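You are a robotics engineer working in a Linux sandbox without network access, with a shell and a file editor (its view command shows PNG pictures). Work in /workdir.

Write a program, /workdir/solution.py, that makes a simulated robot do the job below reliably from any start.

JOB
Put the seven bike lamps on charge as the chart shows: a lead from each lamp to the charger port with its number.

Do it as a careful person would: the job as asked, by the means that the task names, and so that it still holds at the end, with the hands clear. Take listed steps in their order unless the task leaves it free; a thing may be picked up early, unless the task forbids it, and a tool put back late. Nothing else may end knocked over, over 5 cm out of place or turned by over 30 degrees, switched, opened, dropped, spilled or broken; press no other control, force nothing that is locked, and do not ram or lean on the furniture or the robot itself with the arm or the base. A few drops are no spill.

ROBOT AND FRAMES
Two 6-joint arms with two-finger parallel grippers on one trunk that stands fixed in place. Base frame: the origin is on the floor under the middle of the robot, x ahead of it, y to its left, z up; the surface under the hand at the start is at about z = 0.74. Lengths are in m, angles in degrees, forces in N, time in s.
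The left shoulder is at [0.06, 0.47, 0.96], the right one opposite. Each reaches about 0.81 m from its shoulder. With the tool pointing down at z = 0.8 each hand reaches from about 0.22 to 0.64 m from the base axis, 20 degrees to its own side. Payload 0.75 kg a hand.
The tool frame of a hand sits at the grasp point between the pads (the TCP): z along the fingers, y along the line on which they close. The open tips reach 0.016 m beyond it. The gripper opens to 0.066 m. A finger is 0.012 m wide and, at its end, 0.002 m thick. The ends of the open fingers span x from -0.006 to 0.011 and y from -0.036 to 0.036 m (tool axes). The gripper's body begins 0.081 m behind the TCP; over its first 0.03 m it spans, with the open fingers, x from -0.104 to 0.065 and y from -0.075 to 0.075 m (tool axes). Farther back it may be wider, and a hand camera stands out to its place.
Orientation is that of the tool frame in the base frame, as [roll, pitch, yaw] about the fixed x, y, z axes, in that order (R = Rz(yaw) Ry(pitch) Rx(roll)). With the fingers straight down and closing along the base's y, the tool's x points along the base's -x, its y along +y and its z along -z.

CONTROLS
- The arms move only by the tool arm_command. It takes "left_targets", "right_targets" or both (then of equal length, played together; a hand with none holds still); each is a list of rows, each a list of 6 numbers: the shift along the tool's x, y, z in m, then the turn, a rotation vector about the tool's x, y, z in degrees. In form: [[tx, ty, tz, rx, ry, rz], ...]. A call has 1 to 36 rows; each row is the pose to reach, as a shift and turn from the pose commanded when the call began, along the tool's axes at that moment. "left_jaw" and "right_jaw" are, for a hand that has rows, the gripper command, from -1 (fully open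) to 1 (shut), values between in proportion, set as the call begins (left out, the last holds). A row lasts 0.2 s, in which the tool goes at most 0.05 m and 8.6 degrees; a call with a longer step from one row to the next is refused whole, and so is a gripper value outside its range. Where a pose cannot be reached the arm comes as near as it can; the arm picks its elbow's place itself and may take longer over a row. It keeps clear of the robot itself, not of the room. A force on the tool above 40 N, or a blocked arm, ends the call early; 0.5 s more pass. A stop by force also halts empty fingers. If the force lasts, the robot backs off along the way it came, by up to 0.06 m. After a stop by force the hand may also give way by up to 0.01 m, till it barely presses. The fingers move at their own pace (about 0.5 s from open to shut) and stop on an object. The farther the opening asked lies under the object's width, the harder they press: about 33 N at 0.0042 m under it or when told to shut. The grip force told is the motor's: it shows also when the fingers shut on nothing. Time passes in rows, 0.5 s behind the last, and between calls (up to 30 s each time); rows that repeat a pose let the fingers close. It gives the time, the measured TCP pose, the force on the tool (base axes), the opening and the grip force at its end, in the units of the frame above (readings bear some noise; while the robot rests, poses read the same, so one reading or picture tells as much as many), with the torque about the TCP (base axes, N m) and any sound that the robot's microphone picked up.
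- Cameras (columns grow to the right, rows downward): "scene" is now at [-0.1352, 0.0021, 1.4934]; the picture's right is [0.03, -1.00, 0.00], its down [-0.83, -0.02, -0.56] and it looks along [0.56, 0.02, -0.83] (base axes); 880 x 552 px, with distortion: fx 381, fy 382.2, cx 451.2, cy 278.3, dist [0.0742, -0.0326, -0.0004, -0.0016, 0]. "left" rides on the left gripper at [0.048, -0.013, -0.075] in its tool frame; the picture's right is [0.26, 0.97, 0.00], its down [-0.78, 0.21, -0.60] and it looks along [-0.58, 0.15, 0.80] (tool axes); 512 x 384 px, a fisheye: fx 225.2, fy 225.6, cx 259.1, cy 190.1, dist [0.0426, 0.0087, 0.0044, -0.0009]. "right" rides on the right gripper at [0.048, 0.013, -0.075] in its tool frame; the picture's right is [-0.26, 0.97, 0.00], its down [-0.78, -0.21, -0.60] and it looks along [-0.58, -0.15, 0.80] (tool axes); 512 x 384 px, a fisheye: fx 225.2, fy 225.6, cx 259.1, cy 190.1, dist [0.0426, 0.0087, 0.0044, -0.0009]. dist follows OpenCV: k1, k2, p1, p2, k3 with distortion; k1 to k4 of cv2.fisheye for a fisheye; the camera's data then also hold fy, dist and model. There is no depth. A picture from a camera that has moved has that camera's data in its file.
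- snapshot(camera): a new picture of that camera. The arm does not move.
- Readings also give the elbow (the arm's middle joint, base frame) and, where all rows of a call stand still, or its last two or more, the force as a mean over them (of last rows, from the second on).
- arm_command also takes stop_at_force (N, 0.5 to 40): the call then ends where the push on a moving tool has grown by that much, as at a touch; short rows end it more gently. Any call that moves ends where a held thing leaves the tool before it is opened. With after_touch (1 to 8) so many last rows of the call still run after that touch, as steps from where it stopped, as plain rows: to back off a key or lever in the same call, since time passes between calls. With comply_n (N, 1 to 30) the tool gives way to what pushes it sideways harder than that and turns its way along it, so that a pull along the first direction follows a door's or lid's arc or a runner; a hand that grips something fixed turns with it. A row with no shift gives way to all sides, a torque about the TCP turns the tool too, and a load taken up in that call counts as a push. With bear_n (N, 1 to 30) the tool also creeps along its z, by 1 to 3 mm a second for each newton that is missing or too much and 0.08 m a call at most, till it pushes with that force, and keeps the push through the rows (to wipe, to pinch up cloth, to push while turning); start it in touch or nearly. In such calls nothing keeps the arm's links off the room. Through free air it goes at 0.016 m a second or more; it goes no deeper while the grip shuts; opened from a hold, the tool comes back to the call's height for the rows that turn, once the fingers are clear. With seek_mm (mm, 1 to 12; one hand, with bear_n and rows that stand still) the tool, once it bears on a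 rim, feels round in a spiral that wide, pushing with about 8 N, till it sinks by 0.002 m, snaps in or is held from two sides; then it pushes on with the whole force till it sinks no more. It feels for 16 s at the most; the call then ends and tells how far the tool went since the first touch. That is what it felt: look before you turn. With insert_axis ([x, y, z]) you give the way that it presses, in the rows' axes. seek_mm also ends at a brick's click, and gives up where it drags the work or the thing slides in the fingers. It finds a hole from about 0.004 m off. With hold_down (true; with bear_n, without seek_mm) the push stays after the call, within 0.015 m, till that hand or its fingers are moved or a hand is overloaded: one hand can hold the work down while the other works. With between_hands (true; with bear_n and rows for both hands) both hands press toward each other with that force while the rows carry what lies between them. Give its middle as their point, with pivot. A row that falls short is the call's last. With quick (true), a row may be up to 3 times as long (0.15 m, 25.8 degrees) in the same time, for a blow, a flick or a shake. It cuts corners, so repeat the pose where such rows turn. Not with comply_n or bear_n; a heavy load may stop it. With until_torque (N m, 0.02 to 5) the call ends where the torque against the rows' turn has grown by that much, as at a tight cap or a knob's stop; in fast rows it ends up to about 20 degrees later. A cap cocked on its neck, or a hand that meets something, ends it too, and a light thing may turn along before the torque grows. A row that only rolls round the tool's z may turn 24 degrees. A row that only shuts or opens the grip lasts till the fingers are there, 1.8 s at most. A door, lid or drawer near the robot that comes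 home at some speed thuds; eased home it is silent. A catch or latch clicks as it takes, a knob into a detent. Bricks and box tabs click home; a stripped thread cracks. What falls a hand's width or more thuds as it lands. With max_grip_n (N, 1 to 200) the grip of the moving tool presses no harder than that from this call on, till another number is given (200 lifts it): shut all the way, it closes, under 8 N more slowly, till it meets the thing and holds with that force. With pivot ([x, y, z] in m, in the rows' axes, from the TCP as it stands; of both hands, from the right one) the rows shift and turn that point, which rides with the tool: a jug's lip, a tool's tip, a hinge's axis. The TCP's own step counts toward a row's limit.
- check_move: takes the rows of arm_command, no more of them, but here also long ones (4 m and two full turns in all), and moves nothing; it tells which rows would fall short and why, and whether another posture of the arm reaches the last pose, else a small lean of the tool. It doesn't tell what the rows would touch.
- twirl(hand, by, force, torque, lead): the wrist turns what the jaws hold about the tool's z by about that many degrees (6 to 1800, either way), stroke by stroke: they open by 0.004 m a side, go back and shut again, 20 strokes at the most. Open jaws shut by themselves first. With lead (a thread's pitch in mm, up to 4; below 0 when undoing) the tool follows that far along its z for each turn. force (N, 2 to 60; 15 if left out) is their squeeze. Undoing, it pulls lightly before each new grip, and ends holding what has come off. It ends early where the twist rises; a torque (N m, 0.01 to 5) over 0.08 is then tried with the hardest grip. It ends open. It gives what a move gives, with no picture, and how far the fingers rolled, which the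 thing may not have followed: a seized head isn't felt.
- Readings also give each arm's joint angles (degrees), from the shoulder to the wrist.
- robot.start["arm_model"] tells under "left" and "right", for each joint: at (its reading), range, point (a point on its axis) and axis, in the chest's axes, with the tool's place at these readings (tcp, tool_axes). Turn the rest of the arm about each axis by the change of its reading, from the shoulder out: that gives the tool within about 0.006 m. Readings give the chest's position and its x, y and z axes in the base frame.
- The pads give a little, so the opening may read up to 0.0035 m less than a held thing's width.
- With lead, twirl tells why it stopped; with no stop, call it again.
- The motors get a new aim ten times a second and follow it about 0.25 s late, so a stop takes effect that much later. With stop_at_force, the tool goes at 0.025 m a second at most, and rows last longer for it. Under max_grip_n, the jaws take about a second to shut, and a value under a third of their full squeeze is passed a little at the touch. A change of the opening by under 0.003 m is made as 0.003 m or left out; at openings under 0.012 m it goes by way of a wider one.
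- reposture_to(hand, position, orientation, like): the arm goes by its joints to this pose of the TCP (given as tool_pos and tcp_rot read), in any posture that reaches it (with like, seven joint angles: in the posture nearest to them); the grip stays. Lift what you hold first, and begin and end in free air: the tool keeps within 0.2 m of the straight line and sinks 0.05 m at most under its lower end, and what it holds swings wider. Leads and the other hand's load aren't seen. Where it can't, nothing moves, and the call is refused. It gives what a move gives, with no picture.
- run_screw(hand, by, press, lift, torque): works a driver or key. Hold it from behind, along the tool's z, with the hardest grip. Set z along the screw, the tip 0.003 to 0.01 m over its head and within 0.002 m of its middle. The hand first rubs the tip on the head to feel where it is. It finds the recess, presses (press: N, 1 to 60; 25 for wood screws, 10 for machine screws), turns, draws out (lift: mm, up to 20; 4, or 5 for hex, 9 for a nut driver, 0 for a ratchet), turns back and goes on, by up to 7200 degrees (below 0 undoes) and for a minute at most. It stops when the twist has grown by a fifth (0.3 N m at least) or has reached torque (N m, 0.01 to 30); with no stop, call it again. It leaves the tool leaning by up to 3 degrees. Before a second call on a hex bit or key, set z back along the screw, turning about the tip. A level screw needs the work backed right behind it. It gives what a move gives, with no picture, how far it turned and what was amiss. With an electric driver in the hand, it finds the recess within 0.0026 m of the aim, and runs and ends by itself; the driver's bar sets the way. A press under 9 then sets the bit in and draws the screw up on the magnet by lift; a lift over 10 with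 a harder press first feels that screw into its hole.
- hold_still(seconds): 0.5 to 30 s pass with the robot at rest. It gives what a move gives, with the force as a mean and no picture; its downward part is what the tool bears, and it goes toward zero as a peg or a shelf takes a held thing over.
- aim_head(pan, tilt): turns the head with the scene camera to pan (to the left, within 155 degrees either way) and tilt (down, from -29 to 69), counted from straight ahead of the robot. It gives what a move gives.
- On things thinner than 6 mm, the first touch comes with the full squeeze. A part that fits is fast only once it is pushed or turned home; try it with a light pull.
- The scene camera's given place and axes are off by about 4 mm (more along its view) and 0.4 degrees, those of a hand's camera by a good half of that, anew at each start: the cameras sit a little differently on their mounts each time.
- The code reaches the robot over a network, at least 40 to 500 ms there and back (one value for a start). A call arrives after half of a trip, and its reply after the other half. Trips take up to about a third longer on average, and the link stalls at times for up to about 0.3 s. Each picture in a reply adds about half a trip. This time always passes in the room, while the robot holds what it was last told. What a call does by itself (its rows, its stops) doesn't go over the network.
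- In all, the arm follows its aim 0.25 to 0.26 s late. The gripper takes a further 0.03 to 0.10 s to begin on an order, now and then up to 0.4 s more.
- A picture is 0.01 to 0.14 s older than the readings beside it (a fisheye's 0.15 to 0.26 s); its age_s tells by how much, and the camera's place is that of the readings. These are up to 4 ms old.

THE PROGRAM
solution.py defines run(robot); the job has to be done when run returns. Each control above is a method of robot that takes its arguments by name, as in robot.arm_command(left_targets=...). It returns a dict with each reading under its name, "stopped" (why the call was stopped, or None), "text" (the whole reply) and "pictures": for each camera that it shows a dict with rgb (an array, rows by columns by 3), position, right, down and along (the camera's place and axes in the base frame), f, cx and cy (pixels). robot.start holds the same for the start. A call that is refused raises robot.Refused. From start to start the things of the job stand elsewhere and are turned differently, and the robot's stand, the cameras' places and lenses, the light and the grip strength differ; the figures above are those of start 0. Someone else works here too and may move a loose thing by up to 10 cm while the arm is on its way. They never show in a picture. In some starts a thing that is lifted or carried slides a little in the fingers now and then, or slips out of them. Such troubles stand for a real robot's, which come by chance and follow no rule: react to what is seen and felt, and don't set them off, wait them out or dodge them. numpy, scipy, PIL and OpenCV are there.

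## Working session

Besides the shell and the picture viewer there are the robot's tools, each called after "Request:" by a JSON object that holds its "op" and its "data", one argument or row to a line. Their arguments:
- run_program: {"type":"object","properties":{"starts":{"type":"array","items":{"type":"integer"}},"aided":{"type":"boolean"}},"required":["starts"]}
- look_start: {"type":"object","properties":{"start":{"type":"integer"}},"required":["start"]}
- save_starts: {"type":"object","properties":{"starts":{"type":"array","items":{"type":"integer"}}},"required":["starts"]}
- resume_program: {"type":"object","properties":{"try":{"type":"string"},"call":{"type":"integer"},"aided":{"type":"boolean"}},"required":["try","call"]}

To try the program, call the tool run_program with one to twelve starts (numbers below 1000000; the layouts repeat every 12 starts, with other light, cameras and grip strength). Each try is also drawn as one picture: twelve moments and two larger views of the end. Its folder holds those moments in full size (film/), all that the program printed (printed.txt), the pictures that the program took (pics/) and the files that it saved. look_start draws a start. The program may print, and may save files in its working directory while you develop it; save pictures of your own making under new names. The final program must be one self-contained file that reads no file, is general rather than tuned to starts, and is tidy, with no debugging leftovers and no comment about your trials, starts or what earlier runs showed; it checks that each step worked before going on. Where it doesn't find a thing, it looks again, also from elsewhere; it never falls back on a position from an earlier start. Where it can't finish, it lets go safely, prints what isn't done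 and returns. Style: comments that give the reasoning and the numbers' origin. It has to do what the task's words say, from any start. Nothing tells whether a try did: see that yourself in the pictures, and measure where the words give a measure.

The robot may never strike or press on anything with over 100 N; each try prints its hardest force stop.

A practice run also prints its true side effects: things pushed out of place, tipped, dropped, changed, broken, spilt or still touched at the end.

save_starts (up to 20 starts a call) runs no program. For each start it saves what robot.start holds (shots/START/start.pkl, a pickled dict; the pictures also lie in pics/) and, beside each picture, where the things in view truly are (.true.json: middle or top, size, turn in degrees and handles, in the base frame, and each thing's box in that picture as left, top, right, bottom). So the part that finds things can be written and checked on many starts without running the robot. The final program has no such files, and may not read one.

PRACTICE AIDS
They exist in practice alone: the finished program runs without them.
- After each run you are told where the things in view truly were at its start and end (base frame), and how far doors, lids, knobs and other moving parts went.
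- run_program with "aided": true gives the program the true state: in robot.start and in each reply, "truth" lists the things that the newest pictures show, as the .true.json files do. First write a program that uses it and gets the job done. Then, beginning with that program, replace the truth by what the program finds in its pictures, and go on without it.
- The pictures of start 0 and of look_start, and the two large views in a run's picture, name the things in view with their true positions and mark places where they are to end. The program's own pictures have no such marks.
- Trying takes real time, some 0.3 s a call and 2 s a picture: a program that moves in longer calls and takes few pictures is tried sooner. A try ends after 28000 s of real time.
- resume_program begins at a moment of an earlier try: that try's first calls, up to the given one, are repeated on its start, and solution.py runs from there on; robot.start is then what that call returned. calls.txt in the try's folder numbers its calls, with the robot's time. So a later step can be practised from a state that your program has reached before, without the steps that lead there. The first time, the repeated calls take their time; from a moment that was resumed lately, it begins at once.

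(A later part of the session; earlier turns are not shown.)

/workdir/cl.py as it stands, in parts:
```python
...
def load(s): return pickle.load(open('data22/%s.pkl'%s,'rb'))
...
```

View /tmp/a.png

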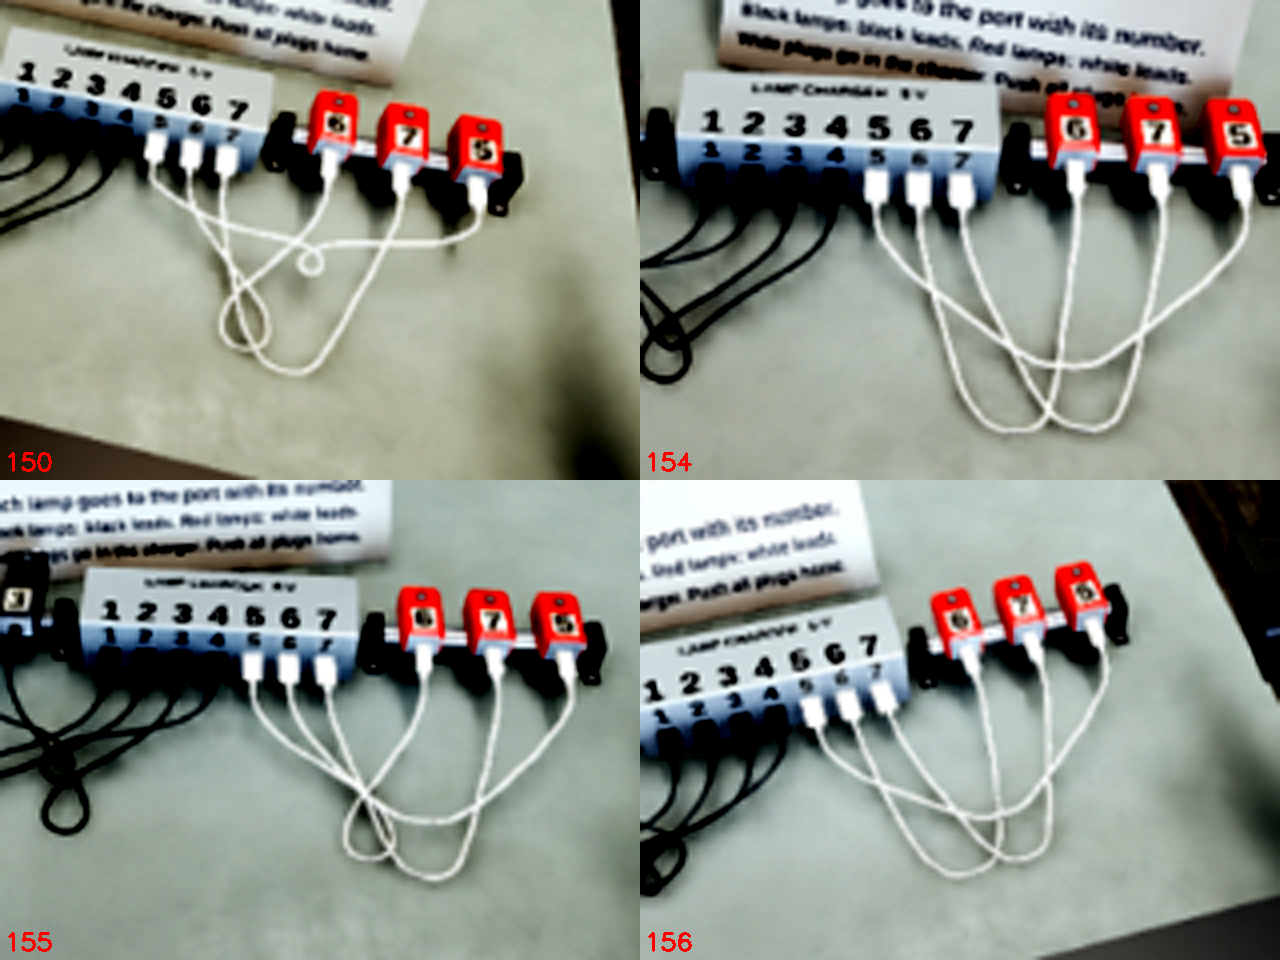

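View /tmp/b.png

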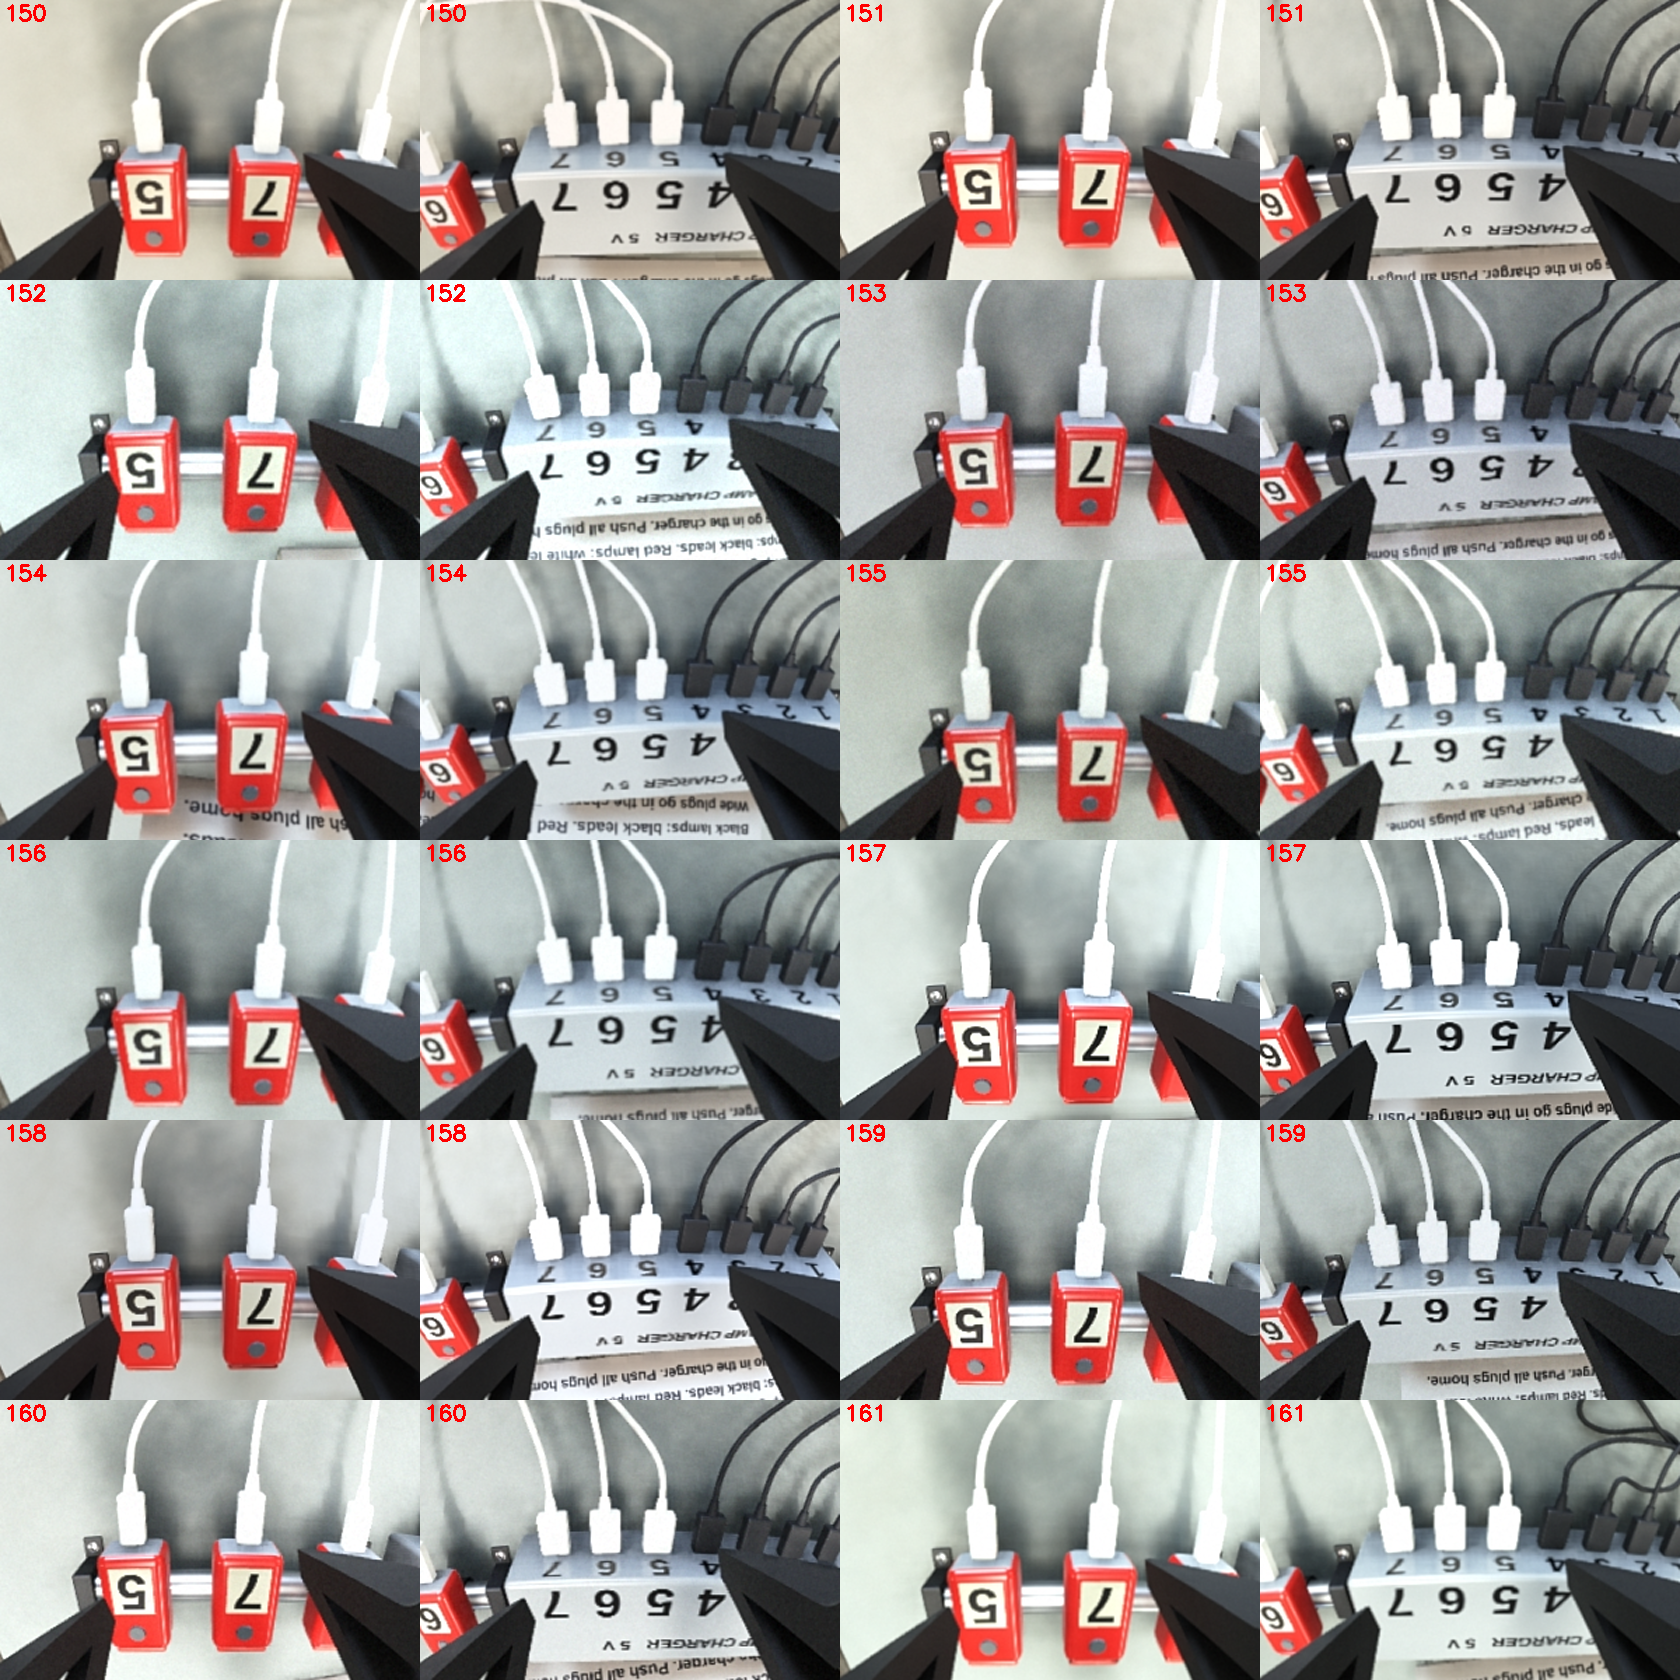

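```bash
cd /workdir; python - <<'E'
import glob, json, cv2, numpy as np
fs = sorted(glob.glob('runs/028_start153/pics/*_left.png'), key=lambda f: int(f.split('/')[-1].split('_')[0]))[-5:]
tiles=[]
for f in fs:
    p=json.load(open(f[:-3]+'json'))['position']; print(f,p)
    if 0.17<p[1]<0.40:
        im=cv2.resize(cv2.imread(f)[10:230,90:430],None,fx=2.4,fy=2.4,interpolation=cv2.INTER_CUBIC)
        tiles.append((255*(im/255.)**0.7).astype(np.uint8))
cv2.imwrite('/tmp/a.png',np.hstack(tiles[:2]))
E
```

```text
runs/028_start153/pics/429_left.png [0.3116, 0.0081, 1.0002]
runs/028_start153/pics/491_left.png [0.4445, 0.1376, 0.9457]
runs/028_start153/pics/493_left.png [0.4658, 0.2205, 0.9397]
runs/028_start153/pics/495_left.png [0.4634, 0.34, 0.9447]
runs/028_start153/pics/497_left.png [0.4448, 0.0884, 0.886]
```

View /tmp/a.png

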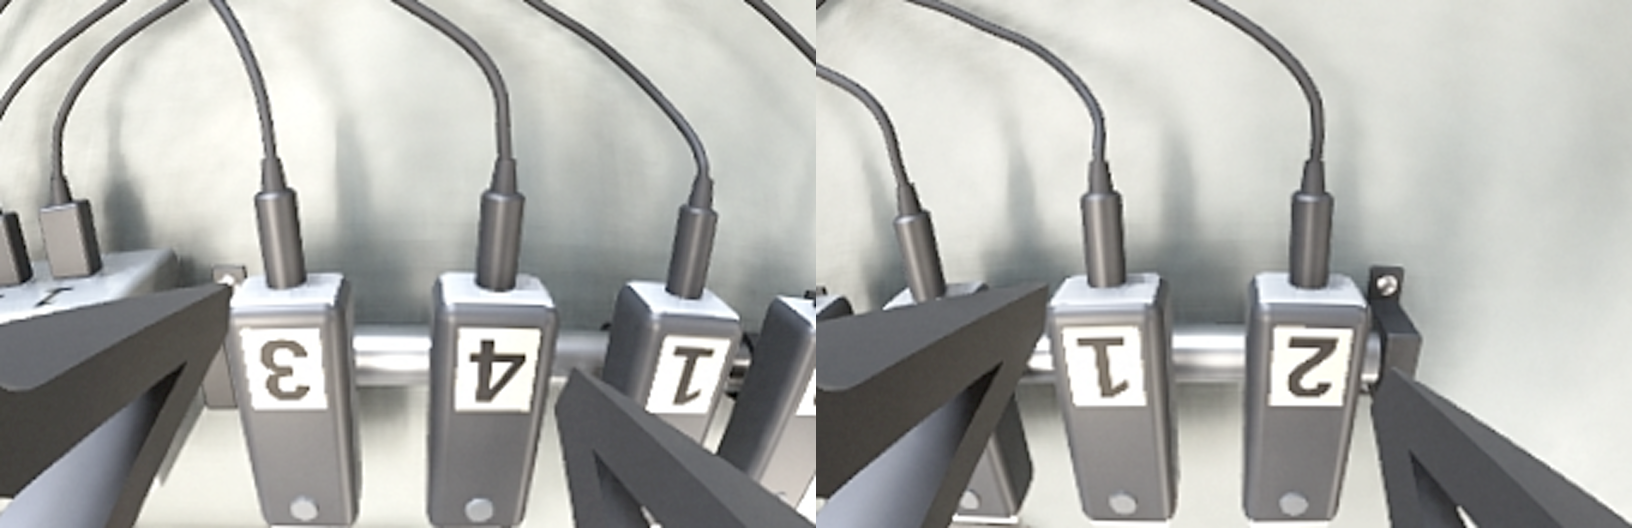

